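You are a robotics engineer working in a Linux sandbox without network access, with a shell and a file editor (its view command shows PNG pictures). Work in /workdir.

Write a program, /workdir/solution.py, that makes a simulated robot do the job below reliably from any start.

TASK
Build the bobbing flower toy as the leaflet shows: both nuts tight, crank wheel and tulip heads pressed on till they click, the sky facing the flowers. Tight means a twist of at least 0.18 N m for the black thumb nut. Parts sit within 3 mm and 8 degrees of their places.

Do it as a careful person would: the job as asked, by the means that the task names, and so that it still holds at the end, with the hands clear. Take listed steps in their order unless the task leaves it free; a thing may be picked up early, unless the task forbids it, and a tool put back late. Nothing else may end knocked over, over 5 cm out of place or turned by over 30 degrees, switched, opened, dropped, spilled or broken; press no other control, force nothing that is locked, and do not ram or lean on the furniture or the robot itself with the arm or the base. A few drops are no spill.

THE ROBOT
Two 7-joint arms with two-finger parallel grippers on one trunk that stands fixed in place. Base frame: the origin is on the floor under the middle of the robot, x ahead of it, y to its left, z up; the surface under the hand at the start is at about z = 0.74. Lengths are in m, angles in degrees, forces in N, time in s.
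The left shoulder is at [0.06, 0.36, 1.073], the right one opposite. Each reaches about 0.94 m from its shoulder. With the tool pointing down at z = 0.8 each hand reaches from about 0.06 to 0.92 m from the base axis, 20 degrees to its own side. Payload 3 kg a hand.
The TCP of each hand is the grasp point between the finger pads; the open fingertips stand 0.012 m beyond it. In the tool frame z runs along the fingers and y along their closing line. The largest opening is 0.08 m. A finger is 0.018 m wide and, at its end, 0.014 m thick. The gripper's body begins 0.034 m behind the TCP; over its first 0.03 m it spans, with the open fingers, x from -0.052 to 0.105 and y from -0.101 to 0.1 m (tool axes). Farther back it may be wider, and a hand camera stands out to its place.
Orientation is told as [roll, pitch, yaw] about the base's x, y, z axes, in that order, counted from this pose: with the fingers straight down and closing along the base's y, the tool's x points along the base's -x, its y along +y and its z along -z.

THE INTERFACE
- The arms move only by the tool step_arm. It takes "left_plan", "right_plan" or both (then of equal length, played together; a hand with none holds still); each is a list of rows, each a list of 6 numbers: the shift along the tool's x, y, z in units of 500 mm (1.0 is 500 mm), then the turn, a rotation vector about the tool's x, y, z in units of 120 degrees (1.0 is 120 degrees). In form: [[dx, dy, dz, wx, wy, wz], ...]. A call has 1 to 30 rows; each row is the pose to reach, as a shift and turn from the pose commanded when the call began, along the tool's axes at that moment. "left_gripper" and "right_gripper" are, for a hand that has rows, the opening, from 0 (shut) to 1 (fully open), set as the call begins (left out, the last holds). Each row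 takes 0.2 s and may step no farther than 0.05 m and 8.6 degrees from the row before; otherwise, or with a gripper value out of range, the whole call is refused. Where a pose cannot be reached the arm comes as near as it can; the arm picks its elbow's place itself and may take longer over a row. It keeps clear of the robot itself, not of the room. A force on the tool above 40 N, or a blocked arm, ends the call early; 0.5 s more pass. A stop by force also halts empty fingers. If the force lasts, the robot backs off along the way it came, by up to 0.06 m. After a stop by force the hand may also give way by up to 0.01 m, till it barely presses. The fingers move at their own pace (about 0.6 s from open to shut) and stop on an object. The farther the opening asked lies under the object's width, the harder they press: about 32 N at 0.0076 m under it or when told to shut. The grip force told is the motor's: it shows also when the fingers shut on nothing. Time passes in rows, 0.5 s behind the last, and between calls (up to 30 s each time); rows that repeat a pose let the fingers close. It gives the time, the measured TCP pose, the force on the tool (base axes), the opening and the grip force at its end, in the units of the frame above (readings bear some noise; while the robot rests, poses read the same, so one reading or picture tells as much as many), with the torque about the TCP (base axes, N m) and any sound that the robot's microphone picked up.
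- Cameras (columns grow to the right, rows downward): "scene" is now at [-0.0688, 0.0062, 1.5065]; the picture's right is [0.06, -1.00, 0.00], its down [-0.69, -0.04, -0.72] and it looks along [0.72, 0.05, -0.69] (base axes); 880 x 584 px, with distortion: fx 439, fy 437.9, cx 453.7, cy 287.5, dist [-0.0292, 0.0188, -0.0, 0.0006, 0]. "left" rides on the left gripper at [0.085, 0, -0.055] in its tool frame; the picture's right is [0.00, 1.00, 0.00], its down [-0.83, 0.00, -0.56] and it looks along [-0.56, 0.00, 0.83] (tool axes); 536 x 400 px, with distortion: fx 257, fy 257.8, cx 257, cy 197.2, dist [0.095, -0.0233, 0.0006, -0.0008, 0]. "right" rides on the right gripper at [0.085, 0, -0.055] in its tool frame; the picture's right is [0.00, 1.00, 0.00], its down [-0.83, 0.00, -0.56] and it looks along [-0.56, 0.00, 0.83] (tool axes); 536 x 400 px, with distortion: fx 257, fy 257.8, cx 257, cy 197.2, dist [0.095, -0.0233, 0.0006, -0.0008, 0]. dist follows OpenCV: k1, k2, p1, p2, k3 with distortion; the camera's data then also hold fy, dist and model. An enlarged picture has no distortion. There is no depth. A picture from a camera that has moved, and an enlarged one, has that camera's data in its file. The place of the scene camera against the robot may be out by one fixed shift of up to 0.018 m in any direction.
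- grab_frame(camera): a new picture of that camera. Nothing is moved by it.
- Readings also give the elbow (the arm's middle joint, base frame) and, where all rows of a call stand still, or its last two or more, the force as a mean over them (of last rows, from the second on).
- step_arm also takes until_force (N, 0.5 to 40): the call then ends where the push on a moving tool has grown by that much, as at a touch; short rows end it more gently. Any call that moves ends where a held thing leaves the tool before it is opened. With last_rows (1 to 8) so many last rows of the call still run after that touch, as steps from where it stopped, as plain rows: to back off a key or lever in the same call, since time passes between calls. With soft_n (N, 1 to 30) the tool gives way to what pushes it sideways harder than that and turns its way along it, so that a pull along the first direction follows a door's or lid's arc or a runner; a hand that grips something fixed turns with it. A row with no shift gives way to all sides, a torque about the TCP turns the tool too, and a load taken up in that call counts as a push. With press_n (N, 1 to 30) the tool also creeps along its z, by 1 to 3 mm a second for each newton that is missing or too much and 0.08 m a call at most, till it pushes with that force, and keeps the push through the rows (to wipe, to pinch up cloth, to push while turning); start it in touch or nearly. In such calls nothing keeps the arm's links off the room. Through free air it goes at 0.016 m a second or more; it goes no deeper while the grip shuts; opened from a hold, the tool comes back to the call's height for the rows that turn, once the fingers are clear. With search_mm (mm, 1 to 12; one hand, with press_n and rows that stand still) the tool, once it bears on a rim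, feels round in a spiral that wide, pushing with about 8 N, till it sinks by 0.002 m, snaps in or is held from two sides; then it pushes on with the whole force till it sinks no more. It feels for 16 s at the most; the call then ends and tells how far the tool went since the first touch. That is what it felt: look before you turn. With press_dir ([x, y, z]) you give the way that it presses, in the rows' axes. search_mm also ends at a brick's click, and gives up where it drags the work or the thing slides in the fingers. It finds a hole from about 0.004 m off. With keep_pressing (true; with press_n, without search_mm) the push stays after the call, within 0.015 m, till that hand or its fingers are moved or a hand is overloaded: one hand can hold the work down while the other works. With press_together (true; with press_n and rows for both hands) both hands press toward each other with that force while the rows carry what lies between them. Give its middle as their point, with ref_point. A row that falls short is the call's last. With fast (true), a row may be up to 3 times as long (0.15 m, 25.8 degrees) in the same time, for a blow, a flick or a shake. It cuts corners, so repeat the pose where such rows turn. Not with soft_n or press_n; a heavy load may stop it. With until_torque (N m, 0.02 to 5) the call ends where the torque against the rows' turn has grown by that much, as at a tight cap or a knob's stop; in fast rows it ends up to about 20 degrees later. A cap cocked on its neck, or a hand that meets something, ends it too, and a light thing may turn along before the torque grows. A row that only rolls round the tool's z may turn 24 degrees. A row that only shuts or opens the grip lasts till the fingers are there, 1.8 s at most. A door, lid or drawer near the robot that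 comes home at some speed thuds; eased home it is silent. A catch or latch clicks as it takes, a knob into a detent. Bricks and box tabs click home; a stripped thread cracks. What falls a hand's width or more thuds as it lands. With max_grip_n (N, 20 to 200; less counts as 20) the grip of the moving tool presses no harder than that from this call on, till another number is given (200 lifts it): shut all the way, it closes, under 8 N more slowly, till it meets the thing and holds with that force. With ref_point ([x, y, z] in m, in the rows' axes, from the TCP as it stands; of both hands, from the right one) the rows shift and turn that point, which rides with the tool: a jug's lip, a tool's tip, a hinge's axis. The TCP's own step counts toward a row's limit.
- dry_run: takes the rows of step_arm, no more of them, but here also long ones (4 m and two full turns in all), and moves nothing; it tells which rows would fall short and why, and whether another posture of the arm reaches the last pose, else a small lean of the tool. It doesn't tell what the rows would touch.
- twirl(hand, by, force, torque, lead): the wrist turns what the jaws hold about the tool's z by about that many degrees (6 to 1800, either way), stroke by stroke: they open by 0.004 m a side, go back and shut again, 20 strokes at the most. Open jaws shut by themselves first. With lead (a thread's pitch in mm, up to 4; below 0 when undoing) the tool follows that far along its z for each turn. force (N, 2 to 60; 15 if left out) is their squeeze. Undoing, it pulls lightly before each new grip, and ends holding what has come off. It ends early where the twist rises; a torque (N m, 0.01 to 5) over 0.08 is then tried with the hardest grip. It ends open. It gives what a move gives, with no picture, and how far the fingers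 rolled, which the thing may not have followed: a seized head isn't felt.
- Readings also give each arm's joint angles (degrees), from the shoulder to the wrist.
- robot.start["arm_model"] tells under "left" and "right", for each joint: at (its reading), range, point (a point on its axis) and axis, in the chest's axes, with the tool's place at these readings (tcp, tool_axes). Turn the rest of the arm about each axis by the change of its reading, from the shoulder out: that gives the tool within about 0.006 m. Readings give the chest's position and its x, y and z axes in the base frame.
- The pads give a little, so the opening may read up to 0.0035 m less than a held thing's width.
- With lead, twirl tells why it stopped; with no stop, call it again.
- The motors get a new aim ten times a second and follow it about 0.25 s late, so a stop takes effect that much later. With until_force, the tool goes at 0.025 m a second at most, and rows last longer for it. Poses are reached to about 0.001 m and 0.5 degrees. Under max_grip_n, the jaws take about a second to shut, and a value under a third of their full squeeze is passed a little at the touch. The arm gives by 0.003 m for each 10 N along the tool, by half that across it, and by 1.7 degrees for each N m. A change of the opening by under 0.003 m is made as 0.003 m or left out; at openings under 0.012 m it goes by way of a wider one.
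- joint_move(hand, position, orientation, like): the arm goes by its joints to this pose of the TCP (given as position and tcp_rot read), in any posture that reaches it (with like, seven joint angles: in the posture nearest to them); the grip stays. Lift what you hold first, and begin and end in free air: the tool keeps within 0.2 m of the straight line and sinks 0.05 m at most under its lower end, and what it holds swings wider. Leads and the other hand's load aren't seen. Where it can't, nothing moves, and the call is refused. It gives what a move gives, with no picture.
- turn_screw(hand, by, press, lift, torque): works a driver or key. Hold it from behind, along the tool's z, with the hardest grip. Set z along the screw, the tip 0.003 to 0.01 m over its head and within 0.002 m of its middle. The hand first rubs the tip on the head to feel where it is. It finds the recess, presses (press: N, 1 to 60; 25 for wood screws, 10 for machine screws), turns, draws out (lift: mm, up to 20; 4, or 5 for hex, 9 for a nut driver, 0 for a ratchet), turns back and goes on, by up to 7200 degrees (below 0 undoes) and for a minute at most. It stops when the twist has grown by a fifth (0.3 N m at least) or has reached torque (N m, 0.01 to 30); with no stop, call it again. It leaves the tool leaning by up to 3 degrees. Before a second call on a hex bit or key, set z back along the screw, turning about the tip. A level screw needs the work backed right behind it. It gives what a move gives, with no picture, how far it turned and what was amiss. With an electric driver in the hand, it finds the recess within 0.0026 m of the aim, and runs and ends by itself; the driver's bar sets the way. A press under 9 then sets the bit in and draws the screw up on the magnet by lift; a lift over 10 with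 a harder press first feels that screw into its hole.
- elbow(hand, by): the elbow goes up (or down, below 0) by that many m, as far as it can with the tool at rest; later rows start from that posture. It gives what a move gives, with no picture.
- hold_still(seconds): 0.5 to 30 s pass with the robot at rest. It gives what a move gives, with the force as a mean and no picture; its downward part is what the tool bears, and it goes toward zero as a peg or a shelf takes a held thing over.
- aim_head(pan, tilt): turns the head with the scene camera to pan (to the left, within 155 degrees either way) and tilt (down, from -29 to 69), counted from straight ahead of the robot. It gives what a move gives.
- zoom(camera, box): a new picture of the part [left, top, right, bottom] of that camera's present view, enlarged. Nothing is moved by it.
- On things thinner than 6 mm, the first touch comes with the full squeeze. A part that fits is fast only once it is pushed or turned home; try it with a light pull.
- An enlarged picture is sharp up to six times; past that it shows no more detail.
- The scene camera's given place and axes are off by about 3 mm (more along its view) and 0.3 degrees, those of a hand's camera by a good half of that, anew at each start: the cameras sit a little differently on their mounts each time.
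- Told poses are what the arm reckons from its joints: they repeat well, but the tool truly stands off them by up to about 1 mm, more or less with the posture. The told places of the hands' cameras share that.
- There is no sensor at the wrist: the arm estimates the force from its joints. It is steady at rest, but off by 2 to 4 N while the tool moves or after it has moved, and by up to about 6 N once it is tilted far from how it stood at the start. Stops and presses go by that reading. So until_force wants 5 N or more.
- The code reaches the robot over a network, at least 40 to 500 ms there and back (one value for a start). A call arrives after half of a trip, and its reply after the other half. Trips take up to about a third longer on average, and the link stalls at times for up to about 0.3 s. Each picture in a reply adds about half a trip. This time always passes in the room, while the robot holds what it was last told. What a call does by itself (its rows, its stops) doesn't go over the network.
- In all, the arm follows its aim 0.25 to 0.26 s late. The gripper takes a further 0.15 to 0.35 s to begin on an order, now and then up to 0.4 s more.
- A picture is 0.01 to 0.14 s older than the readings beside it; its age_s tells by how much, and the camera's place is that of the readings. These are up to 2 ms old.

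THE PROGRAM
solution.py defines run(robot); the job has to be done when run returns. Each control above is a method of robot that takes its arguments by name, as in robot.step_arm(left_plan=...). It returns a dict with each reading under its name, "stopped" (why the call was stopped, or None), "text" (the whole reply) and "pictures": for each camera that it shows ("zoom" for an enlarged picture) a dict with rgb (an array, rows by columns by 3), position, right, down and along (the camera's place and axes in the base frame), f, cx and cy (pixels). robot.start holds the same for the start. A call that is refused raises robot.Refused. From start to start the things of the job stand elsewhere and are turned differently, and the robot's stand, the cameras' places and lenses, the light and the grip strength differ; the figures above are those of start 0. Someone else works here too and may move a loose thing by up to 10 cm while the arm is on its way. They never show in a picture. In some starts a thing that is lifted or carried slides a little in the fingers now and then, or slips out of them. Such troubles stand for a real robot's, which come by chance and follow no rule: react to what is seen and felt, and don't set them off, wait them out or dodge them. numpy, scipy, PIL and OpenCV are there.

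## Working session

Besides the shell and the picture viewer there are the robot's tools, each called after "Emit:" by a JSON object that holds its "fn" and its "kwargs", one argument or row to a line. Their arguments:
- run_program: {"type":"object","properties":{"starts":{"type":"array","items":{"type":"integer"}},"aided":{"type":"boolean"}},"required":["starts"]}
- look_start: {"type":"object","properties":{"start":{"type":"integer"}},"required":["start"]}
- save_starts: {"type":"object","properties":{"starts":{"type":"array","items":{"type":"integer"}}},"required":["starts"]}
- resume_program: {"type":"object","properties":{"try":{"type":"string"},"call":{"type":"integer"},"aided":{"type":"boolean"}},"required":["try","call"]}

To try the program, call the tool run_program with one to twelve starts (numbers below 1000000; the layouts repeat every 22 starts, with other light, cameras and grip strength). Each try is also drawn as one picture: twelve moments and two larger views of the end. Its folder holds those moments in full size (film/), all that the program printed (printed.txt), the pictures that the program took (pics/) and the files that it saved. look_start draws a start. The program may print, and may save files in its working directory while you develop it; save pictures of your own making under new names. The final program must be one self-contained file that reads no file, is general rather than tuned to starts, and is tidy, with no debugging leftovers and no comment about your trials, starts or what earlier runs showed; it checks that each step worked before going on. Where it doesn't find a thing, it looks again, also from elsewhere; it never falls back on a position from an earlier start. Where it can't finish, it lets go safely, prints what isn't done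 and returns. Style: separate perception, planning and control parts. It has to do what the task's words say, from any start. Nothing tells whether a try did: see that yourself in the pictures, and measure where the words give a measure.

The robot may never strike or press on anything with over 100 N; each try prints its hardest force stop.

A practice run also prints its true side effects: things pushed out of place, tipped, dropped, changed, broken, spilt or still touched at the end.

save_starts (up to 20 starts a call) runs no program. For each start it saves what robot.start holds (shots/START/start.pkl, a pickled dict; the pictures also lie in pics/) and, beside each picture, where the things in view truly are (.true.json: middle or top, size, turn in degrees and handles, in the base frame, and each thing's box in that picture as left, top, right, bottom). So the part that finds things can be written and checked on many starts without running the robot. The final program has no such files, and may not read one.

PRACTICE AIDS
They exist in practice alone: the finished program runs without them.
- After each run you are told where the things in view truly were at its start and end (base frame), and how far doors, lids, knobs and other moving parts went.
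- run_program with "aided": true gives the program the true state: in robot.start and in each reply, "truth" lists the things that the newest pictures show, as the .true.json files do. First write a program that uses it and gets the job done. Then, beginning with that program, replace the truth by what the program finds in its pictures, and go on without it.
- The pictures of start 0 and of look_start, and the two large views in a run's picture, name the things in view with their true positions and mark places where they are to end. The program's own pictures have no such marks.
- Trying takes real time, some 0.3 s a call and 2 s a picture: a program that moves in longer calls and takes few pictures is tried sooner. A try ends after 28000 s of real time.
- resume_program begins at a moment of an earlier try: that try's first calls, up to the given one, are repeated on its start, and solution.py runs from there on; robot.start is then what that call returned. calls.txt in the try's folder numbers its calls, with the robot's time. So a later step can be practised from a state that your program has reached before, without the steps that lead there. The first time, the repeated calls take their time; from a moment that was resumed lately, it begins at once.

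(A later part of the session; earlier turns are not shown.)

Emit:
{"fn": "run_program", "kwargs": {
  "starts": [303,304,305,306,307,308,309,310]
}}

```text
start 303: the program ran to its end; ended at 2065 s after 697 calls; force stops 0; side effects: none; picture: runs/051_start303/film.png
truly, at the start (base frame, m): crank toy base middle [0.798, 0.051, 0.798], turned -95.0 degrees; blue side wall middle [0.637, 0.343, 0.791], turned -116.0 degrees; blue side wall middle [0.612, 0.291, 0.791], turned -116.0 degrees; camshaft middle [0.669, 0.029, 0.773], turned 94.0 degrees; green deck middle [0.559, 0.038, 0.753], turned -90.0 degrees; medium green stem middle [0.849, -0.287, 0.809], turned -89.0 degrees; leaf pair middle [0.66, -0.165, 0.747], turned -90.0 degrees; long green stem middle [0.848, -0.195, 0.821], turned -89.0 degrees; leaf pair middle [0.687, -0.234, 0.747], turned -76.0 degrees; short green stem middle [0.848, -0.241, 0.798], turned -89.0 degrees; leaf pair middle [0.656, -0.351, 0.747], turned -88.0 degrees; red toadstool middle [0.847, -0.149, 0.784], turned -89.0 degrees; white fence middle [0.817, 0.381, 0.775], turned -114.0 degrees; sky board middle [0.873, 0.355, 0.852], turned -114.0 degrees; black thumb nut middle [0.569, -0.148, 0.748], turned -96.0 degrees; black thumb nut middle [0.619, -0.217, 0.748], turned -95.0 degrees
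truly, at the end (base frame, m): crank toy base middle [0.728, 0.116, 0.798], turned -90.0 degrees; blue side wall middle [0.729, 0.231, 0.789], turned 90.0 degrees; blue side wall middle [0.728, 0.001, 0.789], turned -90.0 degrees; camshaft middle [0.729, 0.11, 0.801], turned 180.0 degrees; green deck middle [0.728, 0.115, 0.845], turned -90.0 degrees; medium green stem middle [0.73, 0.168, 0.876], turned -91.0 degrees; leaf pair middle [0.731, 0.169, 0.9], turned -91.0 degrees; long green stem middle [0.726, 0.115, 0.895], turned -91.0 degrees; leaf pair middle [0.727, 0.062, 0.877], turned -87.0 degrees; short green stem middle [0.727, 0.063, 0.864], turned -89.0 degrees; leaf pair middle [0.725, 0.116, 0.931], turned -90.0 degrees; red toadstool middle [0.68, 0.201, 0.77], turned -151.0 degrees; white fence middle [0.678, 0.086, 0.773], turned -91.0 degrees; sky board middle [0.78, 0.115, 0.85], turned -91.0 degrees; black thumb nut middle [0.709, 0.208, 0.852], turned 144.0 degrees; black thumb nut middle [0.747, 0.024, 0.852], turned -135.0 degrees
[] 697 calls 1240 s real 2065.3 s robot

start 304: the program ran to its end; ended at 1791 s after 585 calls; force stops 1, the hardest at 40 N; side effects: none; picture: runs/051_start304/film.png
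truly, at the start (base frame, m): crank toy base middle [0.801, 0.064, 0.798], turned -85.0 degrees; blue side wall middle [0.655, 0.386, 0.791], turned -66.0 degrees; blue side wall middle [0.679, 0.333, 0.791], turned -66.0 degrees; camshaft middle [0.647, 0.062, 0.773], turned 92.0 degrees; green deck middle [0.56, 0.04, 0.753], turned -89.0 degrees; medium green stem middle [0.88, -0.284, 0.809], turned -88.0 degrees; leaf pair middle [0.685, -0.135, 0.747], turned -93.0 degrees; long green stem middle [0.876, -0.192, 0.821], turned -88.0 degrees; leaf pair middle [0.703, -0.251, 0.747], turned -111.0 degrees; short green stem middle [0.878, -0.238, 0.798], turned -88.0 degrees; leaf pair middle [0.611, -0.329, 0.747], turned -59.0 degrees; red toadstool middle [0.874, -0.146, 0.784], turned -88.0 degrees; white fence middle [0.824, 0.363, 0.775], turned -77.0 degrees; sky board middle [0.884, 0.377, 0.852], turned -77.0 degrees; black thumb nut middle [0.634, -0.113, 0.748], turned -99.0 degrees; black thumb nut middle [0.587, -0.199, 0.748], turned -66.0 degrees
truly, at the end (base frame, m): crank toy base middle [0.719, -0.013, 0.798], turned -89.0 degrees; blue side wall middle [0.716, 0.102, 0.789], turned -89.0 degrees; blue side wall middle [0.722, -0.128, 0.789], turned -89.0 degrees; camshaft middle [0.719, -0.019, 0.801], turned 1.0 degrees; green deck middle [0.719, -0.013, 0.845], turned -89.0 degrees; medium green stem middle [0.717, 0.04, 0.874], turned -86.0 degrees; leaf pair middle [0.716, 0.041, 0.899], turned 94.0 degrees; long green stem middle [0.721, -0.013, 0.895], turned -86.0 degrees; leaf pair middle [0.723, -0.013, 0.931], turned -87.0 degrees; short green stem middle [0.721, -0.066, 0.865], turned -92.0 degrees; leaf pair middle [0.722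, -0.066, 0.878], turned 89.0 degrees; red toadstool middle [0.669, 0.072, 0.77], turned -59.0 degrees; white fence middle [0.67, -0.044, 0.773], turned -89.0 degrees; sky board middle [0.771, -0.012, 0.85], turned -89.0 degrees; black thumb nut middle [0.697, 0.079, 0.852], turned -48.0 degrees; black thumb nut middle [0.741, -0.104, 0.852], turned -80.0 degrees
[] 585 calls 1071 s real 1790.9 s robot

start 305: the program ran to its end; ended at 1942 s after 646 calls; force stops 0; side effects: none; picture: runs/051_start305/film.png
truly, at the start (base frame, m): crank toy base middle [0.807, 0.045, 0.798], turned -85.0 degrees; blue side wall middle [0.64, 0.372, 0.791], turned -103.0 degrees; blue side wall middle [0.627, 0.316, 0.791], turned -103.0 degrees; camshaft middle [0.671, 0.035, 0.773], turned 105.0 degrees; green deck middle [0.568, 0.035, 0.753], turned -89.0 degrees; medium green stem middle [0.826, -0.345, 0.809], turned -88.0 degrees; leaf pair middle [0.642, -0.154, 0.747], turned -115.0 degrees; long green stem middle [0.822, -0.253, 0.821], turned -88.0 degrees; leaf pair middle [0.73, -0.286, 0.747], turned -88.0 degrees; short green stem middle [0.824, -0.299, 0.798], turned -88.0 degrees; leaf pair middle [0.68, -0.362, 0.747], turned -57.0 degrees; red toadstool middle [0.82, -0.207, 0.784], turned -88.0 degrees; white fence middle [0.85, 0.343, 0.775], turned -116.0 degrees; sky board middle [0.906, 0.316, 0.852], turned -116.0 degrees; black thumb nut middle [0.589, -0.149, 0.748], turned -72.0 degrees; black thumb nut middle [0.577, -0.206, 0.748], turned -85.0 degrees
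truly, at the end (base frame, m): crank toy base middle [0.736, 0.084, 0.798], turned -90.0 degrees; blue side wall middle [0.737, 0.2, 0.789], turned -90.0 degrees; blue side wall middle [0.735, -0.03, 0.789], turned 90.0 degrees; camshaft middle [0.735, 0.078, 0.801], turned 0.0 degrees; green deck middle [0.736, 0.084, 0.845], turned -90.0 degrees; medium green stem middle [0.738, 0.136, 0.873], turned -91.0 degrees; leaf pair middle [0.738, 0.136, 0.898], turned -91.0 degrees; long green stem middle [0.738, 0.084, 0.894], turned -91.0 degrees; leaf pair middle [0.737, 0.03, 0.88], turned -85.0 degrees; short green stem middle [0.736, 0.031, 0.867], turned -85.0 degrees; leaf pair middle [0.74, 0.084, 0.931], turned 89.0 degrees; red toadstool middle [0.689, 0.17, 0.77], turned -45.0 degrees; white fence middle [0.686, 0.054, 0.773], turned -90.0 degrees; sky board middle [0.873, 0.338, 0.852], turned -96.0 degrees; black thumb nut middle [0.755, -0.008, 0.852], turned -124.0 degrees; black thumb nut middle [0.717, 0.177, 0.852], turned -46.0 degrees
['sky'] 646 calls 1279 s real 1855.1 s robot

start 306: the program ran to its end; ended at 1311 s after 407 calls; force stops 0; side effects: toy leaves0 is still touched; picture: runs/051_start306/film.png
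truly, at the start (base frame, m): crank toy base middle [0.83, 0.059, 0.798], turned -82.0 degrees; blue side wall middle [0.753, 0.384, 0.791], turned -120.0 degrees; blue side wall middle [0.725, 0.334, 0.791], turned -120.0 degrees; camshaft middle [0.689, 0.034, 0.773], turned 106.0 degrees; green deck middle [0.583, 0.026, 0.753], turned -83.0 degrees; medium green stem middle [0.841, -0.284, 0.809], turned -88.0 degrees; leaf pair middle [0.716, -0.159, 0.747], turned -86.0 degrees; long green stem middle [0.839, -0.192, 0.821], turned -88.0 degrees; leaf pair middle [0.58, -0.185, 0.747], turned -82.0 degrees; short green stem middle [0.84, -0.238, 0.798], turned -88.0 degrees; leaf pair middle [0.726, -0.224, 0.747], turned -90.0 degrees; red toadstool middle [0.837, -0.146, 0.784], turned -88.0 degrees; white fence middle [0.864, 0.357, 0.775], turned -101.0 degrees; sky board middle [0.925, 0.345, 0.852], turned -101.0 degrees; black thumb nut middle [0.639, -0.135, 0.748], turned -95.0 degrees; black thumb nut middle [0.639, -0.213, 0.748], turned -93.0 degrees
truly, at the end (base frame, m): crank toy base middle [0.747, 0.022, 0.798], turned -96.0 degrees; blue side wall middle [0.76, 0.137, 0.789], turned -96.0 degrees; blue side wall middle [0.735, -0.092, 0.789], turned -96.0 degrees; camshaft middle [0.746, 0.017, 0.801], turned -6.0 degrees; green deck middle [0.748, 0.022, 0.845], turned -96.0 degrees; medium green stem middle [0.754, 0.074, 0.873], turned -111.0 degrees; leaf pair middle [0.743, 0.029, 1.035], turned -99.0 degrees; long green stem middle [0.746, 0.023, 0.893], turned -50.0 degrees; leaf pair middle [0.754, 0.074, 0.897], turned -110.0 degrees; short green stem middle [0.742, -0.03, 0.868], turned -66.0 degrees; leaf pair middle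 [0.741, -0.03, 0.881], turned -67.0 degrees; red toadstool middle [0.837, -0.146, 0.784], turned -88.0 degrees; white fence middle [0.864, 0.357, 0.775], turned -101.0 degrees; sky board middle [0.925, 0.345, 0.852], turned -101.0 degrees; black thumb nut middle [0.737, 0.116, 0.852], turned 151.0 degrees; black thumb nut middle [0.757, -0.071, 0.852], turned -129.0 degrees
['leaf pair', 'purple tulip', 'red tulip', 'yellow tulip', 'toadstool', 'fence', 'sky'] 407 calls 862 s real 1310.4 s robot

start 307: the program ran to its end; ended at 2143 s after 657 calls; force stops 0; side effects: none; picture: runs/051_start307/film.png
truly, at the start (base frame, m): crank toy base middle [0.786, 0.041, 0.798], turned -88.0 degrees; blue side wall middle [0.7, 0.342, 0.791], turned -126.0 degrees; blue side wall middle [0.665, 0.295, 0.791], turned -126.0 degrees; camshaft middle [0.663, 0.043, 0.773], turned 100.0 degrees; green deck middle [0.584, 0.036, 0.753], turned -95.0 degrees; medium green stem middle [0.842, -0.319, 0.809], turned -93.0 degrees; leaf pair middle [0.678, -0.172, 0.747], turned -134.0 degrees; long green stem middle [0.848, -0.227, 0.821], turned -93.0 degrees; leaf pair middle [0.659, -0.246, 0.747], turned -68.0 degrees; short green stem middle [0.845, -0.273, 0.798], turned -93.0 degrees; leaf pair middle [0.646, -0.323, 0.747], turned -42.0 degrees; red toadstool middle [0.85, -0.181, 0.784], turned -93.0 degrees; white fence middle [0.846, 0.364, 0.775], turned -126.0 degrees; sky board middle [0.897, 0.327, 0.852], turned -126.0 degrees; black thumb nut middle [0.618, -0.126, 0.748], turned -100.0 degrees; black thumb nut middle [0.607, -0.195, 0.748], turned -98.0 degrees
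truly, at the end (base frame, m): crank toy base middle [0.725, 0.06, 0.798], turned -91.0 degrees; blue side wall middle [0.727, 0.175, 0.789], turned -91.0 degrees; blue side wall middle [0.723, -0.055, 0.789], turned -91.0 degrees; camshaft middle [0.724, 0.054, 0.801], turned -1.0 degrees; green deck middle [0.725, 0.06, 0.845], turned -91.0 degrees; medium green stem middle [0.725, 0.112, 0.874], turned -91.0 degrees; leaf pair middle [0.729, 0.06, 0.931], turned 93.0 degrees; long green stem middle [0.727, 0.06, 0.894], turned -88.0 degrees; leaf pair middle [0.726, 0.006, 0.879], turned -92.0 degrees; short green stem middle [0.725, 0.007, 0.866], turned -92.0 degrees; leaf pair middle [0.724, 0.113, 0.898], turned 88.0 degrees; red toadstool middle [0.679, 0.146, 0.77], turned -46.0 degrees; white fence middle [0.675, 0.031, 0.773], turned -91.0 degrees; sky board middle [0.777, 0.059, 0.85], turned -91.0 degrees; black thumb nut middle [0.707, 0.152, 0.852], turned 140.0 degrees; black thumb nut middle [0.744, -0.032, 0.852], turned -58.0 degrees
[] 657 calls 1182 s real 2142.9 s robot

start 308: the program did not end by itself; ended at 53499 s after 58756 calls; force stops 0; side effects: none; picture: runs/051_start308/film.png
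truly, at the start (base frame, m): crank toy base middle [0.785, 0.074, 0.798], turned -91.0 degrees; blue side wall middle [0.634, 0.351, 0.791], turned -95.0 degrees; blue side wall middle [0.628, 0.293, 0.791], turned -95.0 degrees; camshaft middle [0.658, 0.033, 0.773], turned 99.0 degrees; green deck middle [0.579, 0.025, 0.753], turned -91.0 degrees; medium green stem middle [0.867, -0.256, 0.809], turned -90.0 degrees; leaf pair middle [0.739, -0.136, 0.747], turned -75.0 degrees; long green stem middle [0.867, -0.164, 0.821], turned -90.0 degrees; leaf pair middle [0.551, -0.146, 0.747], turned -109.0 degrees; short green stem middle [0.867, -0.21, 0.798], turned -90.0 degrees; leaf pair middle [0.624, -0.319, 0.747], turned -56.0 degrees; red toadstool middle [0.867, -0.118, 0.784], turned -90.0 degrees; white fence middle [0.805, 0.37, 0.775], turned -97.0 degrees; sky board middle [0.867, 0.363, 0.852], turned -97.0 degrees; black thumb nut middle [0.627, -0.156, 0.748], turned -71.0 degrees; black thumb nut middle [0.619, -0.235, 0.748], turned -107.0 degrees
truly, at the end (base frame, m): crank toy base middle [0.743, 0.013, 0.798], turned -90.0 degrees; blue side wall middle [0.742, 0.129, 0.789], turned -90.0 degrees; blue side wall middle [0.744, -0.101, 0.789], turned -90.0 degrees; camshaft middle [0.743, 0.007, 0.801], turned 0.0 degrees; green deck middle [0.743, 0.013, 0.845], turned -90.0 degrees; medium green stem middle [0.742, 0.064, 0.874], turned -87.0 degrees; leaf pair middle [0.74, 0.01, 0.931], turned -89.0 degrees; long green stem middle [0.742, 0.011, 0.894], turned -88.0 degrees; leaf pair middle [0.743, -0.038, 0.88], turned -91.0 degrees; short green stem middle [0.743, -0.039, 0.866], turned -88.0 degrees; leaf pair middle [0.741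, 0.063, 0.898], turned -89.0 degrees; red toadstool middle [0.695, 0.098, 0.77], turned -60.0 degrees; white fence middle [0.693, -0.017, 0.773], turned -90.0 degrees; sky board middle [0.847, 0.37, 0.852], turned -86.0 degrees; black thumb nut middle [0.764, -0.078, 0.852], turned -127.0 degrees; black thumb nut middle [0.723, 0.105, 0.852], turned -31.0 degrees

start 309: the program ran to its end; ended at 1792 s after 607 calls; force stops 0; side effects: none; picture: runs/051_start309/film.png
truly, at the start (base frame, m): crank toy base middle [0.789, 0.051, 0.798], turned -88.0 degrees; blue side wall middle [0.588, 0.389, 0.791], turned -58.0 degrees; blue side wall middle [0.618, 0.34, 0.791], turned -58.0 degrees; camshaft middle [0.671, 0.03, 0.773], turned 103.0 degrees; green deck middle [0.571, 0.092, 0.753], turned -86.0 degrees; medium green stem middle [0.865, -0.309, 0.809], turned -79.0 degrees; leaf pair middle [0.671, -0.159, 0.747], turned -108.0 degrees; long green stem middle [0.848, -0.219, 0.821], turned -79.0 degrees; leaf pair middle [0.656, -0.239, 0.747], turned -67.0 degrees; short green stem middle [0.857, -0.264, 0.798], turned -79.0 degrees; leaf pair middle [0.63, -0.338, 0.747], turned -86.0 degrees; red toadstool middle [0.839, -0.173, 0.784], turned -79.0 degrees; white fence middle [0.809, 0.355, 0.775], turned -106.0 degrees; sky board middle [0.868, 0.337, 0.852], turned -106.0 degrees; black thumb nut middle [0.576, -0.126, 0.748], turned -82.0 degrees; black thumb nut middle [0.589, -0.176, 0.748], turned -61.0 degrees
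truly, at the end (base frame, m): crank toy base middle [0.738, 0.079, 0.798], turned -89.0 degrees; blue side wall middle [0.736, 0.194, 0.789], turned -89.0 degrees; blue side wall middle [0.74, -0.036, 0.789], turned -89.0 degrees; camshaft middle [0.738, 0.073, 0.801], turned 1.0 degrees; green deck middle [0.738, 0.078, 0.845], turned -89.0 degrees; medium green stem middle [0.738, 0.131, 0.874], turned -89.0 degrees; leaf pair middle [0.738, 0.133, 0.898], turned -90.0 degrees; long green stem middle [0.736, 0.079, 0.895], turned -89.0 degrees; leaf pair middle [0.737, 0.027, 0.879], turned -88.0 degrees; short green stem middle [0.738, 0.027, 0.866], turned -84.0 degrees; leaf pair middle [0.735, 0.079, 0.931], turned -89.0 degrees; red toadstool middle [0.689, 0.163, 0.77], turned -147.0 degrees; white fence middle [0.688, 0.048, 0.773], turned -90.0 degrees; sky board middle [0.79, 0.079, 0.85], turned -89.0 degrees; black thumb nut middle [0.759, -0.013, 0.852], turned -121.0 degrees; black thumb nut middle [0.717, 0.17, 0.852], turned -62.0 degrees
[] 607 calls 1133 s real 1791.9 s robot

start 310: the program ran to its end; ended at 1929 s after 659 calls; force stops 0; side effects: none; picture: runs/051_start310/film.png
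truly, at the start (base frame, m): crank toy base middle [0.798, 0.036, 0.798], turned -90.0 degrees; blue side wall middle [0.703, 0.383, 0.791], turned -85.0 degrees; blue side wall middle [0.708, 0.325, 0.791], turned -85.0 degrees; camshaft middle [0.655, 0.039, 0.773], turned 102.0 degrees; green deck middle [0.574, 0.028, 0.753], turned -95.0 degrees; medium green stem middle [0.834, -0.311, 0.809], turned -106.0 degrees; leaf pair middle [0.665, -0.14, 0.747], turned -101.0 degrees; long green stem middle [0.861, -0.223, 0.821], turned -106.0 degrees; leaf pair middle [0.654, -0.253, 0.747], turned -58.0 degrees; short green stem middle [0.847, -0.267, 0.798], turned -106.0 degrees; leaf pair middle [0.611, -0.323, 0.747], turned -89.0 degrees; red toadstool middle [0.874, -0.179, 0.784], turned -106.0 degrees; white fence middle [0.859, 0.311, 0.775], turned -78.0 degrees; sky board middle [0.919, 0.324, 0.852], turned -78.0 degrees; black thumb nut middle [0.608, -0.141, 0.748], turned -72.0 degrees; black thumb nut middle [0.553, -0.206, 0.748], turned -111.0 degrees
truly, at the end (base frame, m): crank toy base middle [0.723, -0.022, 0.798], turned -89.0 degrees; blue side wall middle [0.721, 0.093, 0.789], turned -89.0 degrees; blue side wall middle [0.726, -0.137, 0.789], turned 91.0 degrees; camshaft middle [0.723, -0.028, 0.801], turned 1.0 degrees; green deck middle [0.723, -0.023, 0.845], turned -89.0 degrees; medium green stem middle [0.723, 0.03, 0.874], turned -91.0 degrees; leaf pair middle [0.723, 0.03, 0.898], turned -91.0 degrees; long green stem middle [0.721, -0.021, 0.895], turned -88.0 degrees; leaf pair middle [0.723, -0.076, 0.879], turned -91.0 degrees; short green stem middle [0.724, -0.075, 0.866], turned -88.0 degrees; leaf pair middle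 [0.72, -0.02, 0.931], turned 92.0 degrees; red toadstool middle [0.673, 0.062, 0.77], turned -74.0 degrees; white fence middle [0.674, -0.054, 0.773], turned -89.0 degrees; sky board middle [0.775, -0.022, 0.85], turned -89.0 degrees; black thumb nut middle [0.745, -0.114, 0.852], turned -49.0 degrees; black thumb nut middle [0.701, 0.069, 0.852], turned -44.0 degrees
[] 659 calls 1142 s real 1929.0 s robot
```

```bash
cd /workdir; ls runs/051_start308 | head -20; du -sh runs/051_start308; df -h /workdir | tail -1; grep -n "PRINT" runs/051_start308/log.txt | head -10; wc -l runs/051_start308/log.txt; sed -n '640,700p' runs/051_start308/calls.txt | cut -c1-160
```

```text
calls.txt
cp_i1.pkl
cp_i10.pkl
cp_i11.pkl
cp_i12.pkl
cp_i13.pkl
cp_i14.pkl
cp_i15.pkl
cp_i16.pkl
cp_i17.pkl
cp_i2.pkl
cp_i3.pkl
cp_i4.pkl
cp_i5.pkl
cp_i6.pkl
cp_i7.pkl
cp_i8.pkl
cp_i9.pkl
film
film.png
85M	runs/051_start308
/dev/vda        252G  6.8G   75G   9% /
117590 runs/051_start308/log.txt
640 1843.6 s step_arm
641 1844.5 s step_arm
642 1845.4 s step_arm
643 1846.3 s step_arm
644 1847.2 s step_arm
645 1848.1 s step_arm
646 1849.0 s step_arm
647 1849.8 s step_arm
648 1850.7 s step_arm
649 1851.6 s step_arm
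650 1852.5 s step_arm
651 1853.4 s step_arm
652 1854.3 s step_arm
653 1855.2 s step_arm
654 1856.1 s step_arm
655 1857.0 s step_arm
656 1857.8 s step_arm
657 1858.7 s step_arm
658 1859.6 s step_arm
659 1860.5 s step_arm
660 1861.4 s step_arm
661 1862.3 s step_arm
662 1863.2 s step_arm
663 1864.1 s step_arm
664 1865.0 s step_arm
665 1865.8 s step_arm
666 1866.7 s step_arm
667 1867.6 s step_arm
668 1868.5 s step_arm
669 1869.4 s step_arm
670 1870.3 s step_arm
671 1871.2 s step_arm
672 1872.1 s step_arm
673 1872.9 s step_arm
674 1873.8 s step_arm
675 1874.7 s step_arm
676 1875.6 s step_arm
677 1876.5 s step_arm
678 1877.4 s step_arm
679 1878.3 s step_arm
680 1879.2 s step_arm
681 1880.0 s step_arm
682 1880.9 s step_arm
683 1881.8 s step_arm
684 1882.7 s step_arm
685 1883.6 s step_arm
686 1884.5 s step_arm
687 1885.4 s step_arm
688 1886.3 s step_arm
689 1887.2 s step_arm
690 1888.0 s step_arm
691 1888.9 s step_arm
692 1889.8 s step_arm
693 1890.7 s step_arm
694 1891.6 s step_arm
695 1892.5 s step_arm
696 1893.4 s step_arm
697 1894.2 s step_arm
698 1895.1 s step_arm
699 1896.0 s step_arm
700 1896.9 s step_arm
```

```bash
cd /workdir; sed -n 290,390p src/70_job.py; cat src/60_control.py
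```

```text
    def has_slid(self, thing, grip):
        change = inverse(grip.tool) @ self.tool_for(thing, grip.station.pose)
        return norm(at(change)) > 0.005 or norm(turn_vector(change)) > (13 if thing.kind is LEAF else 7)

    def bring(self, thing, seat):
        """Fetches a thing, by way of the table where one carry won't do, till it hangs in front of its seat."""
        goals = seat.stations()
        for _ in range(8):
            carry = self.plan(thing, goals)
            if carry is None:
                self.unblock(thing, seat)
                raise Mishap(f"no hand can bring the {thing.kind.name} to its place as things stand")
            pick, place = carry
            if pick:
                self.take(thing, pick)
            if self.carry(place):
                if place.station in goals:
                    return thing.parent
                self.put_down(thing.parent)
        raise Mishap(f"the {thing.kind.name} doesn't get to its place")

    def put_down(self, arm):
        thing, pose = arm.load, arm.engaged.station.pose
        arm.line(shift(0, 0, -0.002) @ self.tool_for(thing, pose), 0.0015, until_force=6)
        thing.pose = thing.kind.like(pose, thing.pose)
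        self.withdraw(arm)

    # ---- Holding and sliding what stands on the table

    def grips_on(self, root, holds, goal, arm=None):
        """How a hand can hold a thing that stands by itself, where it is and at a goal; or None."""
        whole = Kind(root.kind.name, self.world.group_shape(root), [])
        hands = [arm.side] if arm else [side for side in HANDS if not self.arms[side].load]
        space = self.space(arm, self.world.group(root))
        chain = holds and plan_carries(whole, grasps(holds), [[Station(root.pose)], [Station(goal)]], space, hands=hands)
        return chain[0] if chain else None

    def slide(self, root, goal, holds, anyhow=False):
        """Moves a thing along the table with all that rides on it, unless it stands there nearly; tells whether it has."""
        if nearly_at(root, goal) and not anyhow:
            return False
        grips = self.grips_on(root, holds, goal)
        if not grips:
            raise Mishap(f"no hand can get hold of the {root.kind.name}")
        arm = self.pinch(root, grips[0])
        start, held = root.pose, inverse(root.pose) @ arm.pose
        count = 1 + int(max(norm(at(goal) - at(start)) / 0.004, norm(turn_vector(inverse(start) @ goal)) / 1.5))
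        arm.run([between(start, goal, min(k / count, 1)) @ held for k in range(1, count + 3)])
        root.pose, arm.engaged = goal, grips[1]
        self.withdraw(arm)
        self.sight(root, arm)
        return True

    def shunt(self, test):
        """Slides the toy to another site, at which a plan passes the test; tells whether there is one."""
        world, base = self.world, self.world.base
        start, holds = base.pose, handholds(world, base)
        for site in other_sites(start, self.space(without=world.group(base))):
            base.pose = site
            passed = test()
            base.pose = start
            if passed and self.grips_on(base, holds, site):
                return self.slide(base, site, holds)
        return False

    # ---- Dealing with parts that have fallen or slid

    def lay_down(self, arm):
        """Gets rid of a load on a free spot of the table, by touch. It will have to be found again."""
        thing, space = arm.load, self.space(without=[arm.load])
        chain = plan_carries(thing.kind, NO_GRASPS, [[Station(thing.pose)], lowering_places(thing, space)], space, arm.holding)
        if not chain:
            raise Mishap(f"the {thing.kind.name} can't be laid down")
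        grip = chain[0][1]
        self.travel(arm, shift(0, 0, 0.05) @ grip.tool)
        arm.engaged = grip
        arm.line(shift(0, 0, -0.002) @ grip.tool, 0.003, until_force=6)
        self.withdraw(arm)
        thing.forget()

    def give_room(self, thing):
        """Slides the toy away from a part that lies close beside it, or round if the part lies on it; tells whether it has."""
        world, base = self.world, self.world.base
        space, toy = self.space(without=[thing, *world.group(base)]), world.group_shape(base, [thing]).cloud
        if thing.stray:
            return self.slide(base, presenting(thing, base.pose, toy, space), handholds(world, base))
        close = room_around(base.shape, base.pose, apply(thing.pose, thing.shape.cloud)[:, :2]) < 0.06
        return close and self.slide(base, away_from(thing, base.pose, space), handholds(world, base))

    def rake(self, thing):
        """Pushes a part to a handier place with shut fingers."""
        push = raking(thing, self.space(without=[thing]))
        if not push:
            raise Mishap(f"no hand gets at the {thing.kind.name}")
        side, first, last = push
        arm, self.aims = self.arms[side], [first]
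        self.park(arm.other)
        arm.set_opening(0)
        self.travel(arm, shift(0, 0, 0.035) @ first)
        if arm.line(first, 0.003, until_force=8):
            thing.pose = last @ inverse(first) @ thing.pose


# ======================================================================================================
# Control
# ======================================================================================================

class Mishap(Exception):
    """Something didn't go as planned; the step may be tried again."""


class Sensor:
    """What is known of one camera."""

    def __init__(self, picture):
        self.told = Camera(picture["position"], [picture["right"], picture["down"], picture["along"]], picture["f"],
                           (picture["cx"], picture["cy"]), np.shape(picture["rgb"])[1::-1])
        self.error, self.palette = np.zeros(3), None


class Arm:
    """One arm with its gripper. A held thing is its load; while it works at close quarters, it is engaged in a grip."""

    STILL_ROWS = 3

    def __init__(self, rig, side):
        self.rig, self.side, self.load, self.load_width, self.engaged = rig, side, None, 0.0, None

    @property
    def pose(self):
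        T = shift(self.rig.readings[self.side + "_position"])
        T[:3, :3] = Rotation.from_euler("xyz", self.rig.readings[self.side + "_tcp_rot"], degrees=True).as_matrix()
        return T @ DOWN

    @property
    def opening(self):
        return self.rig.readings[self.side + "_opening"]

    @property
    def force(self):
        return np.array(self.rig.readings[self.side + "_contact_force"])

    @property
    def joints(self):
        return np.array(self.rig.readings[self.side + "_joint angles"])

    @property
    def other(self):
        return self.rig.arms[HANDS[1 - HANDS.index(self.side)]]

    @property
    def holding(self):
        return self.side, inverse(self.load.local), self.load_width

    @property
    def fingers(self):
        return [(FINGER, self.pose @ T @ shift(0, self.opening / 2, 0)) for T in spins(Z, 180)]

    @property
    def links(self):
        """All of the arm that can hide something from a camera."""
        ends = SHOULDERS[self.side], np.array(self.rig.readings[self.side + "_elbow"]), arm_rods(self.side, self.pose)[1][0]
        return [(HAND, self.pose), *self.fingers, *[(LIMB, shift(a) @ turn_onto(Z, b - a)) for a, b in zip(ends, ends[1:])]]

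    def run(self, poses, opening=None, **options):
        """Runs through the poses. False if a touch that was asked for ended that early."""
        poses = list(poses)
        if opening is not None:
            options[self.side + "_gripper"] = float(np.clip(opening / WIDE_OPEN, 0, 1))
        while poses:
            back = inverse(self.pose)
            if norm(at(back @ poses[0])) > 0.049 or norm(turn_vector(back @ poses[0])) > 8.5:
                poses = glide(self.side, self.pose, poses[0], 0.03) + poses[1:]
            rows = [np.append(at(back @ T) / 0.5, turn_vector(back @ T) / 120) for T in poses[:30]]
            count = max(1, next((k for k, row in enumerate(rows) if max(norm(row[:3]), norm(row[3:])) > 1), len(rows)))
            reply = self.rig.call("step_arm", **{self.side + "_plan": np.array(rows[:count]).tolist()}, **options)
            stopped = reply["stopped"] or ""
            poses = poses[count:]
            options.pop(self.side + "_gripper", None)
            if self.load and ("left the tool" in stopped or self.opening < 0.002):
                name = self.load.kind.name
                self.load.forget()
                self.load = None
                raise Mishap(f"the {name} slipped out of the fingers")
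            if "passed its limit" in stopped or (stopped and not {"until_force", "search_mm"} & set(options)):
                raise Mishap(f"the {self.side} arm was stopped: {stopped}")
            if stopped:
                return False
        return True

    def line(self, goal, step=0.012, settle=True, **options):
        """Goes straight to a pose near by."""
        poses = glide(self.side, self.pose, goal, step, 5.0)
        return self.run(poses + poses[-1:] * (self.STILL_ROWS * settle), **options)

    def unwind(self, goal, joints):
        """Goes through free air to a pose, in the posture nearest to these joint angles; False if there is no way."""
        angles = Rotation.from_matrix((goal @ DOWN)[:3, :3]).as_euler("xyz", degrees=True)
        try:
            self.rig.call("joint_move", hand=self.side, position=at(goal).tolist(), orientation=angles.tolist(), like=joints)
        except Mishap:
            return False
        return True

    def raise_elbow(self):
        self.rig.call("elbow", hand=self.side, by=0.15)

    def press(self, way, force, rows=5, **options):
        """Creeps along a way till the tool pushes with that force."""
        self.run([self.pose] * rows, press_n=force, press_dir=(way @ self.pose[:3, :3]).tolist(), **options)

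    def twirl(self, by, force, torque):
        """Turns a nut stroke by stroke, and tells whether the twist has reached that torque."""
        stopped = self.rig.call("twirl", hand=self.side, by=by, force=force, torque=torque, lead=PITCH)["stopped"]
        if stopped and "twist" not in stopped:
            raise Mishap(f"the {self.side} arm was stopped: {stopped}")
        return bool(stopped)

    def set_opening(self, opening, **options):
        self.run([self.pose], opening, **options)

    def grip(self, width, **options):
        """Shuts the fingers, and tells whether they have met something of about that width."""
        self.set_opening(0, **options)
        return width * 0.8 - 0.003 < self.opening < width * 1.1 + 0.002


class Rig:
    """The robot: its arms and its cameras."""

    def __init__(self, robot):
        self.robot, self.readings, self.clicks = robot, robot.start, 0
        self.arms = {side: Arm(self, side) for side in HANDS}
        self.sensors = {name: Sensor(robot.start["pictures"][name]) for name in ("scene", *HANDS)}

    def call(self, tool, **arguments):
        try:
            reply = getattr(self.robot, tool)(**arguments)
        except self.robot.Refused as refusal:
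            raise Mishap(f"{tool} was refused: {refusal}") from None
        if "left_position" in reply:
            self.readings = reply
        self.clicks += any(sound in str(reply.get("heard")) for sound in ("snap", "click"))
        return reply

    def camera(self, name):
        camera, error = copy.copy(self.sensors[name].told), self.sensors[name].error
        if name in self.arms:
            T = self.arms[name].pose
            camera.origin, camera.axes = apply(T, EYE + error), EYE_AXES @ T[:3, :3].T
        else:
            camera.origin = camera.origin + error
        return camera

    def look(self, name, points, slack=0.0003):
        """An enlarged picture of these points."""
        camera = self.camera(name)
        picture = self.call("zoom", camera=name, box=camera.box_around(points))["pictures"]["zoom"]
        hands = [link for arm in self.arms.values() for link in arm.links]
        view = View(picture, name, camera, slack, hands, self.sensors[name].palette)
        if view.palette is None:
            pixels = view.project(grid(steps(0.53, 0.95, 0.015), steps(-0.55, 0.55, 0.015), [TABLE]))[0]
            view.palette = self.sensors[name].palette = Palette(view.colours(pixels[view.shows(pixels)][None])[0])
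        return view
```

```bash
cd /workdir; W=210 ; n=$(grep -n "CHECKPOINT\|i18" runs/051_start308/log.txt | tail -1 | cut -d: -f1); echo $n; head -1400 runs/051_start308/log.txt | tail -n +1130 | cut -c1-250 | head -120
```

```text
[532 996s]     fit [531, 532] grp s0.05 n1 d[ 0. -0. -0.  0.  0.  0.] {}
[532 996s]     fit [531, 532] grp s0.10 n2 d[ 0. -0. -0.  0.  0.  0.] {}
[532 996s]     fit [531, 532] grp s0.15 n6 d[ 0.  -0.1 -0.  -0.  -0.   0. ] {}
[532 996s]     fit [531, 532] grp s0.20 n5 d[ 0.  -0.1 -0.   0.1  0.   0. ] {}
[532 997s]     fit [531, 532] toadstool s0.91 n229 d[ 0.2  0.7  0.2  1.8 -0.2 -1.4] {'left': [0.1, -0.3, 0.5], 'right': [-0.2, -0.0, -0.6]}
[532 997s]     fit [531, 532] toadstool s0.89 n235 d[ 0.2  0.8 -4.9  1.8 -0.2 -0.5] {'left': [0.1, -0.5, 1.4]}
[532 998s]     fit [531, 532] toadstool s0.89 n233 d[ 0.1  0.2  0.5  0.1  0.1 -0.5] | grp s0.80 n233 d[-0.1  0.1 -0.1  0.   0.1 -0.1] {'left': [0.1, -0.3, 1.0], 'right': [-0.1, 0.2, -0.7]}
[532 998s]   misfit toadstool out 0.7 beside 0.9 askew 2.0
[533 999s]   step_arm left 25 {'left_gripper': 1.0} [400.2 550.8 999.8] yaw -25 lean 0>-115 F [-0.4  0.6  0.5] o 80.0 ('J', [-45, -23, 16, 153, 8, 50, -60])  
[533 999s] === checkpoint i17 call 533
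[533 1001s] grips_on sky rack
[533 1001s]   -> grips_on 
      pick left [805.9 437.7 791. ] yaw -39 lean 31>-40 open 35 back [-22.  18.  47.] cost 0.9 in-part [-65. -35.  51.]
      place left [769.2 430.7 791.1] yaw -27 lean 31>-28 open 35 back [-25.  13.  47.] cost 0.9 in-part [-65. -35.  51.] 0.4s
[533 1002s] slide sky rack
[533 1002s] grips_on sky rack
[533 1002s]   -> grips_on 
      pick left [805.9 437.7 791. ] yaw -39 lean 31>-40 open 35 back [-22.  18.  47.] cost 0.9 in-part [-65. -35.  51.]
      place left [769.2 430.7 791.1] yaw -27 lean 31>-28 open 35 back [-25.  13.  47.] cost 0.9 in-part [-65. -35.  51.] 0.4s
[534 1004s]   step_arm right 26 {'right_gripper': 1.0} [ 506.3 -252.5  999.5] yaw 94 lean 18>14 F [-0.5  2.   1.4] o 80.0 ('J', [40, -18, -29, 154, -18, 25, -68])  
[535 1005s]   step_arm right 17 {} [ 399.9 -549.5 1001.5] yaw 25 lean 1>-43 F [-0.7  1.2  1. ] o 80.0 ('J', [7, -28, -36, 153, -21, 51, -38])  
[536 1005s]   joint_move right 0 {'position': [0.4, -0.55, 1.0], 'orientation': [0.0, 0.0, 25.0], 'like': [-22, -25, -8, 152, -4, 53, -51]} [ 400.  -550.1  999.7] yaw 25 lean 0>115 F [-0.7  0.2  0.6] o 80.0 ('J', [-18, -22, -11, 153, -5, 49, -50])  
[537 1006s]   step_arm left 27 {'left_gripper': 0.442} [783.7 455.3 838.2] yaw -40 lean 31>-40 F [-1.1  0.8  0.6] o 35.7 ('J', [-31, 46, 25, 98, 20, 22, -74])  
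[538 1007s]     fit [538] grp s0.89 n129 d[-1.9 -0.5 -0.4  0.1  0.1 -0.1] {}
[539 1007s]   step_arm left 1 {} [786.6 451.5 828.4] yaw -40 lean 31>-40 F [-1.1  1.5  0.9] o 35.7   
[540 1008s]   step_arm left 7 {'until_force': 8} [803.7 437.4 790.4] yaw -39 lean 31>-39 F [-1.5 -0.3  0.2] o 35.7   
[541 1009s]     fit [541] grp s0.87 n99 d[ 0.2 -0.1 -0.6  0.1  0.1 -0.1] {}
[542 1009s]   step_arm left 1 {'left_gripper': 0.0} [803.7 437.4 790.3] yaw -39 lean 31>-39 F [-1.5 -0.3  0.2] o 12.2   
[543 1011s]   step_arm left 11 {} [769.3 430.6 791.3] yaw -27 lean 31>-28 F [-1.   0.8  0.3] o 12.2   
[543 1011s] withdraw left
[544 1011s]   step_arm left 1 {'left_gripper': 0.442} [769.3 430.6 791.3] yaw -27 lean 31>-28 F [-1.2  0.4  0.3] o 35.1   
[545 1012s]   step_arm left 10 {} [743.7 443.7 838.5] yaw -27 lean 31>-28 F [-2.1  0.   0. ] o 35.1   
[546 1012s]     fit [546] grp s0.81 n124 d[ 0.6 -0.8 -0.4  0.1  0.  -0.5] {}
[546 1013s] slide base
[546 1013s] grips_on base
[546 1015s]   -> grips_on 
      pick right [733.6 -26.1 837.9] yaw 88 lean 15>88 open 78 back [ -0. -14.  53.] cost 0.0 in-part [118.   0.  98.]
      place right [ 744.7 -106.2  837.9] yaw 91 lean 15>91 open 78 back [  0. -14.  53.] cost 0.0 in-part [118.   0.  98.] 1.9s
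[547 1017s]   step_arm left 25 {'left_gripper': 1.0} [ 399.7  548.3 1000. ] yaw -25 lean 0>65 F [-0.2  0.4  1. ] o 80.0 ('J', [-40, -23, 12, 153, 6, 49, -58])  
[548 1018s]   step_arm right 20 {'right_gripper': 0.971} [ 669.  -136.3  998.3] yaw 76 lean 12>88 F [-0.9 -0.5  1. ] o 80.0 ('J', [10, 20, 9, 105, 10, 52, -64])  
[549 1019s]   step_arm right 12 {} [733.4 -40.5 892. ] yaw 88 lean 15>89 F [-0.6  0.8  1.5] o 80.0   
[550 1019s]     fit [550] grp s0.80 n97 d[ 0.3 -0.9  0.3  0.2  0.1 -0. ] {}
[551 1020s]   step_arm right 1 {} [733.  -38.3 880.8] yaw 88 lean 15>88 F [-0.7  0.1  1.4] o 80.0   
[552 1020s]   step_arm right 7 {'until_force': 8} [733.2 -27.1 837.1] yaw 88 lean 16>87 F [-0.6 -0.2  1.9] o 80.0   
[553 1021s]     fit [553] grp s0.82 n76 d[ 0.  -0.3  0.2  0.2  0.   0.1] {}
[554 1023s]   step_arm right 1 {'right_gripper': 0.0} [733.1 -27.1 837.1] yaw 88 lean 16>89 F [-1.8 -0.4  3. ] o 55.9   
[555 1033s]   step_arm right 22 {} [ 744.4 -105.1  837.1] yaw 90 lean 15>92 F [-0.2  4.   0.8] o 55.9 ('J', [7, 48, 13, 85, 7, 44, -79])  
[555 1033s] withdraw right
[556 1034s]   step_arm right 1 {'right_gripper': 0.971} [ 744.5 -106.   837.1] yaw 90 lean 15>92 F [-0.9  1.1  0.6] o 77.9   
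[557 1035s]   step_arm right 10 {} [ 744.9 -120.   890.9] yaw 90 lean 15>92 F [-0.5  1.   0.3] o 77.9   
[558 1036s]     fit [558] grp s0.74 n96 d[ 0.9  1.4  0.3  0.2  0.1 -0.5] {}
[558 1036s]     fit [558] grp s0.78 n95 d[ 5.9  1.3  0.4  0.2  0.1 -3.8] {}
[558 1037s]     fit [558] grp s0.77 n96 d[-4.   1.4  0.3  0.2  0.1  2.8] {}
[558 1037s] install fence
[558 1037s]   misfit fence out 0.2 beside 393.6 askew 4.7
[558 1037s] plan fence
[558 1039s]   -> plan 
      pick left [780.9 299.9 789.4] yaw -142 lean 45>38 open 35 back [-31. -24.  39.] cost 1.1 in-part [66. -9. 42.]
      place left [685.6 -82.8 788. ] yaw -147 lean 45>34 open 26 back [-32. -22.  39.] cost 2.6 in-part [66. -9. 42.] 2.7s
[558 1039s] take fence
[559 1041s]   step_arm right 22 {'right_gripper': 1.0} [ 454.8 -482.8  999.2] yaw 35 lean 2>90 F [-0.9  1.7  2.1] o 77.9 ('J', [-16, -17, -2, 149, 2, 49, -55])  
[560 1042s]   step_arm right 8 {} [ 399.8 -550.   999.8] yaw 25 lean 0>59 F [0.1 0.7 0.8] o 77.9   
[561 1043s]   step_arm left 24 {'left_gripper': 0.442} [734.4 288.2 999.4] yaw -137 lean 43>38 F [-2.1 -1.7 -0.7] o 35.5 ('J', [-20, 22, 33, 111, -74, 43, -74])  
[562 1044s]   step_arm left 11 {} [749.7 275.4 828.7] yaw -142 lean 45>38 F [-1.4 -0.5 -0.4] o 35.5   
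[563 1044s]     fit [563] grp s0.72 n108 d[ 1.1  1.2 -0.9 -0.1  0.1  0.3] {}
[563 1045s]     fit [563] grp s0.74 n101 d[ 1.1  1.4 -1.  -0.1  0.1  0.3] {}
[563 1045s]     fit [563] grp s0.44 n108 d[-1.   1.2 -0.2  0.   0.   3.9] {}
[563 1045s]     fit [563] grp s0.46 n103 d[ 2.7  0.9 -0.3  0.   0.   3.9] {}
[563 1045s]     fit [563] grp s0.52 n102 d[-2.1 -4.  -0.5  0.   0.1 -3.4] {}
[563 1045s]     fit [563] fence s0.98 n130 d[-0.  -0.1  0.2 -0.1 -0.2 -0. ] {}
[564 1045s]   step_arm left 2 {} [757.8 281.8 821. ] yaw -141 lean 45>38 F [-1.2 -0.6 -0.2] o 35.5   
[565 1046s]   step_arm left 7 {'until_force': 8} [781.9 300.3 789.6] yaw -142 lean 45>38 F [-2.4 -1.8  0.7] o 35.5   
[566 1046s]     fit [566] grp s0.59 n105 d[ 0.5 -0.6 -0.9  0.1 -0.1 -1.1] {}
[566 1047s]     fit [566] grp s0.56 n105 d[ 5.4 -0.6 -0.9  0.1 -0.1 -4.7] {}
[566 1047s]     fit [566] grp s0.51 n105 d[ 0.2 14.4 -0.9  0.   0.2 -7.4] {}
[566 1047s]     fit [566] grp s0.55 n105 d[ 0.4 -5.5 -0.8  0.1 -0.1  2.6] {}
[566 1047s]     fit [566] grp s0.46 n106 d[ 8.   5.4 -1.1  0.   0.2 -7.3] {}
[566 1047s]     fit [566] fence s0.58 n106 d[-0.6 -0.2  0.1 -0.2  0.8  1.2] {}
[567 1048s]   step_arm left 1 {'left_gripper': 0.0} [781.9 300.3 789.6] yaw -142 lean 45>38 F [-2.4 -1.8  0.7] o 12.2   
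[568 1049s]   step_arm left 6 {} [782.  300.6 824.3] yaw -142 lean 45>38 F [-1.  -0.6 -0.2] o 12.2   
[568 1049s] carry
[569 1052s]   step_arm left 26 {} [665.1 -96.1 835.9] yaw -147 lean 45>34 F [-0.5 -0.3  0.4] o 12.2 ('J', [22, 60, 35, 76, -84, 71, -60])  
[570 1053s]     fit [570] fence s0.80 n100 d[-0.  -0.1 -0.1 -0.2  0.5  0.1] {}
[571 1054s]     fit [570, 571] fence s0.80 n100 d[-0.  -0.1 -0.1 -0.2  0.5  0.1] {}
[572 1055s]   step_arm left 6 {'until_force': 8} [685.5 -83.4 809.9] yaw -147 lean 45>34 F [-0.7 -1.7 -0.4] o 12.2   
[572 1055s] eyes_on left
[573 1057s]   step_arm right 23 {'right_gripper': 1.0} [ 519.   -85.9 1118.2] yaw -30 lean 5>124 F [-0.5  0.1  1.2] o 77.9 ('J', [-11, -5, 39, 116, 9, 69, 54])  
[574 1058s]   step_arm right 18 {} [ 545.3   26.  1120.5] yaw -43 lean 7>117 F [-0.9  0.3  0.3] o 77.9 ('J', [-2, 13, 42, 99, -2, 70, 83])  
[574 1058s]      TEXT right hand out of reach, approached as far as the arm can: row 4 (row 4: the arm would meet the other arm; short by 0.004 m and 0.0 degrees)
[574 1058s]   -> eyes_on ['left', 'right'] 3.3s
[574 1058s] measure left fence
[576 1059s]     fit [575, 576] fence s0.75 n237 d[ 0.2 -0.  -0.4 -0.4  0.4 -0. ] {'right': [0.5, 3.1, -2.0]}
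[576 1059s]     fit [575, 576] fence s0.74 n244 d[ 0.3 -0.  -0.6 -0.4  0.4 -0. ] {'right': [0.6, 3.1, -1.9]}
[576 1059s]     fit [575, 576] grp s0.81 n227 d[-0.2  1.9  0.2 -0.   0.2 -0. ] {'right': [-0.1, -0.9, 0.5]}
[576 1060s]     fit [575, 576] fence s0.76 n240 d[ 0.1  0.  -0.1  0.   0.   0. ] | grp s0.82 n227 d[ 0.   0.3 -0.3  0.1  0.1 -0. ] {'right': [-0.1, 0.0, 0.5]}
[577 1060s]   step_arm left 5 {'until_force': 8} [685.2 -81.9 806.3] yaw -147 lean 45>34 F [-0.6 -1.6 -1. ] o 12.2   
[577 1060s] insert left fence
[578 1063s]   step_arm left 17 {'until_force': 7} [684.8 -81.2 787.4] yaw -147 lean 45>33 F [-1.7 -3.4  2. ] o 12.2   
[578 1063s] withdraw left base
[579 1064s]   step_arm left 1 {'left_gripper': 0.329} [684.9 -79.9 786.1] yaw -147 lean 45>33 F [-1.2 -1.1  0.4] o 26.0   
[580 1065s]   step_arm left 10 {} [ 652.7 -102.2  825.3] yaw -147 lean 45>33 F [-1.5 -1.3  0. ] o 26.0   
[580 1065s] check fence
[582 1067s]     fit [581, 582] grp s0.82 n204 d[ 0.3 -1.2  0.1  0.2  0.1  0.3] {'left': [0.2, -0.9, 0.2], 'right': [-0.2, 1.2, -0.7]}
[582 1067s]     fit [581, 582] grp s0.86 n88 d[0.9 1.4 3.4 1.3 2.1 0. ] {'right': [-1.4, 0.9, -1.9]}
[582 1067s]     fit [581, 582] grp s0.84 n88 d[0.6 0.7 0.9 1.8 2.  0. ] {'right': [-0.7, 0.6, -0.5]}
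[582 1068s]     fit [581, 582] grp s0.86 n123 d[ 0.9  0.7  1.6  1.5 -0.8 -0. ] {'right': [-0.7, 0.9, -0.9]}
[582 1068s]     fit [581, 582] grp s0.85 n122 d[ 0.5 -0.1 -0.5  2.3 -1.1 -0. ] {'right': [0.1, 0.5, 0.3]}
[582 1068s]     fit [581, 582] grp s0.87 n98 d[ 0.8 -0.  -0.3  1.2  1.1 -0. ] {'right': [0.0, 0.8, 0.2]}
[582 1068s]     fit [581, 582] grp s0.87 n99 d[ 0.7 -0.9 -2.6  1.5  1.   0. ] {'right': [0.9, 0.7, 1.4]}
[582 1068s]     fit [581, 582] fence s0.90 n212 d[-0.   0.2  0.9 -0.4 -0.  -0.2] {'left': [0.4, -1.0, 0.4], 'right': [-0.4, 0.9, -0.6]}
[582 1068s]     fit [581, 582] fence s0.95 n196 d[-0.   0.2 -4.3 -0.4 -0.  -0.2] {'left': [0.4, -1.0, 1.1], 'right': [-0.3, 0.9, 0.0]}
[582 1069s]     fit [581, 582] fence s0.92 n212 d[ 0.   0.  -0.7 -0.  -0.  -0. ] | grp s0.82 n208 d[ 0.1 -0.2  0.1  0.   0.1  0. ] {'left': [0.4, -0.9, 0.3], 'right': [-0.4, 1.0, -0.4]}
[582 1069s]   misfit fence out 0.9 beside 0.4 askew 0.6
[583 1069s]   step_arm right 19 {'right_gripper': 1.0} [ 542.7   15.2 1121.1] yaw -41 lean 8>117 F [-0.2 -0.6  2.4] o 77.9 ('J', [-3, 11, 42, 100, 0, 70, 80])  
[583 1069s]      TEXT right hand out of reach, approached as far as the arm can: row 4 (row 4: the arm would meet the other arm; short by 0.019 m and 2.0 degrees)
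[584 1070s]   step_arm right 17 {} [ 542.7   15.5 1121. ] yaw -41 lean 8>118 F [-0.3 -0.4  2.3] o 77.9 ('J', [-3, 11, 42, 100, 0, 70, 80])  
[584 1070s]      TEXT right hand out of reach, approached as far as the arm can: row 1 (row 1: the arm would meet the other arm; short by 0.029 m and 3.0 degrees)
[585 1070s]   step_arm right 17 {} [ 542.7   15.5 1121. ] yaw -41 lean 8>118 F [-0.3 -0.3  2.3] o 77.9 ('J', [-3, 11, 42, 100, 0, 70, 80])  
[585 1070s]      TEXT right hand out of reach, approached as far as the arm can: row 1 (row 1: the arm would meet the other arm; short by 0.029 m and 3.0 degrees)
[586 1071s]   step_arm right 17 {} [ 542.7   15.5 1121. ] yaw -41 lean 8>118 F [-0.3 -0.3  2.4] o 77.9 ('J', [-3, 11, 42, 100, 0, 70, 80])  
```

```bash
cd /workdir; cat tools/story.py; python tools/story.py 051_start305 2>&1 | tail -40 | cut -c1-220; echo ------; python tools/story.py 051_start306 2>&1 | tail -40 | cut -c1-220
```

```text
"story.py run [from to]: one line per step with its troubles"
import sys,re,glob
for d in sorted(glob.glob(f'/workdir/runs/*{sys.argv[1]}*')):
    lo,hi=(int(sys.argv[2]),int(sys.argv[3])) if len(sys.argv)>3 else (0,1e9)
    print('==',d.split('/')[-1]); cur=[]; n0=0
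    def out(tag):
        global cur
        if cur:
            r=[]
            for n,m in cur:
                if r and r[-1][1]==m: r[-1][2]+=1
                else: r.append([n,m,1])
            print(' ',tag,'; '.join(f"{n} {m}"+(f' x{c}' if c>1 else '') for n,m,c in r)[:int(__import__('os').environ.get('W',420))])
        cur=[]
    for l in open(d+'/log.txt'):
        m=re.match(r'\[(\d+) \d+s\] (.*)',l)
        if not m or not lo<=int(m[1])<=hi: continue
        n,t=int(m[1]),m[2]
        if t.startswith('PRINT Trouble'):
            t=t[15:].rstrip('.').replace('the ','').replace('no hand can bring','NOPLAN').replace(' to its place as things stand','').replace("isn't where it was",'GONE').replace('LAB drop','DROP').replace('no hand can get hold of','NOHOLD').replace('no hand gets at','NOGET')
            cur.append((n,t[:60]))
        elif t.startswith(('rake','give_room','lay_down')): cur.append((n,t.split()[0]))
        elif t.startswith('=== checkpoint'): out(t.split()[2])
        elif 'FAILED' in t: out('FAILED')
        elif t.startswith('Traceback'): cur.append((n,'CRASH'))
    out('end')
== 051_start305
  i12 339 leaf pair GONE
  end 632 NOPLAN sky x12
------
== 051_start306
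  end 391 leaf pair can't be made out at its place; 395 lay_down; 395 leaf pair can't be laid down; 397 lay_down; 397 leaf pair can't be laid down; 399 lay_down; 399 leaf pair can't be laid down; 401 lay_down; 401 leaf p
```

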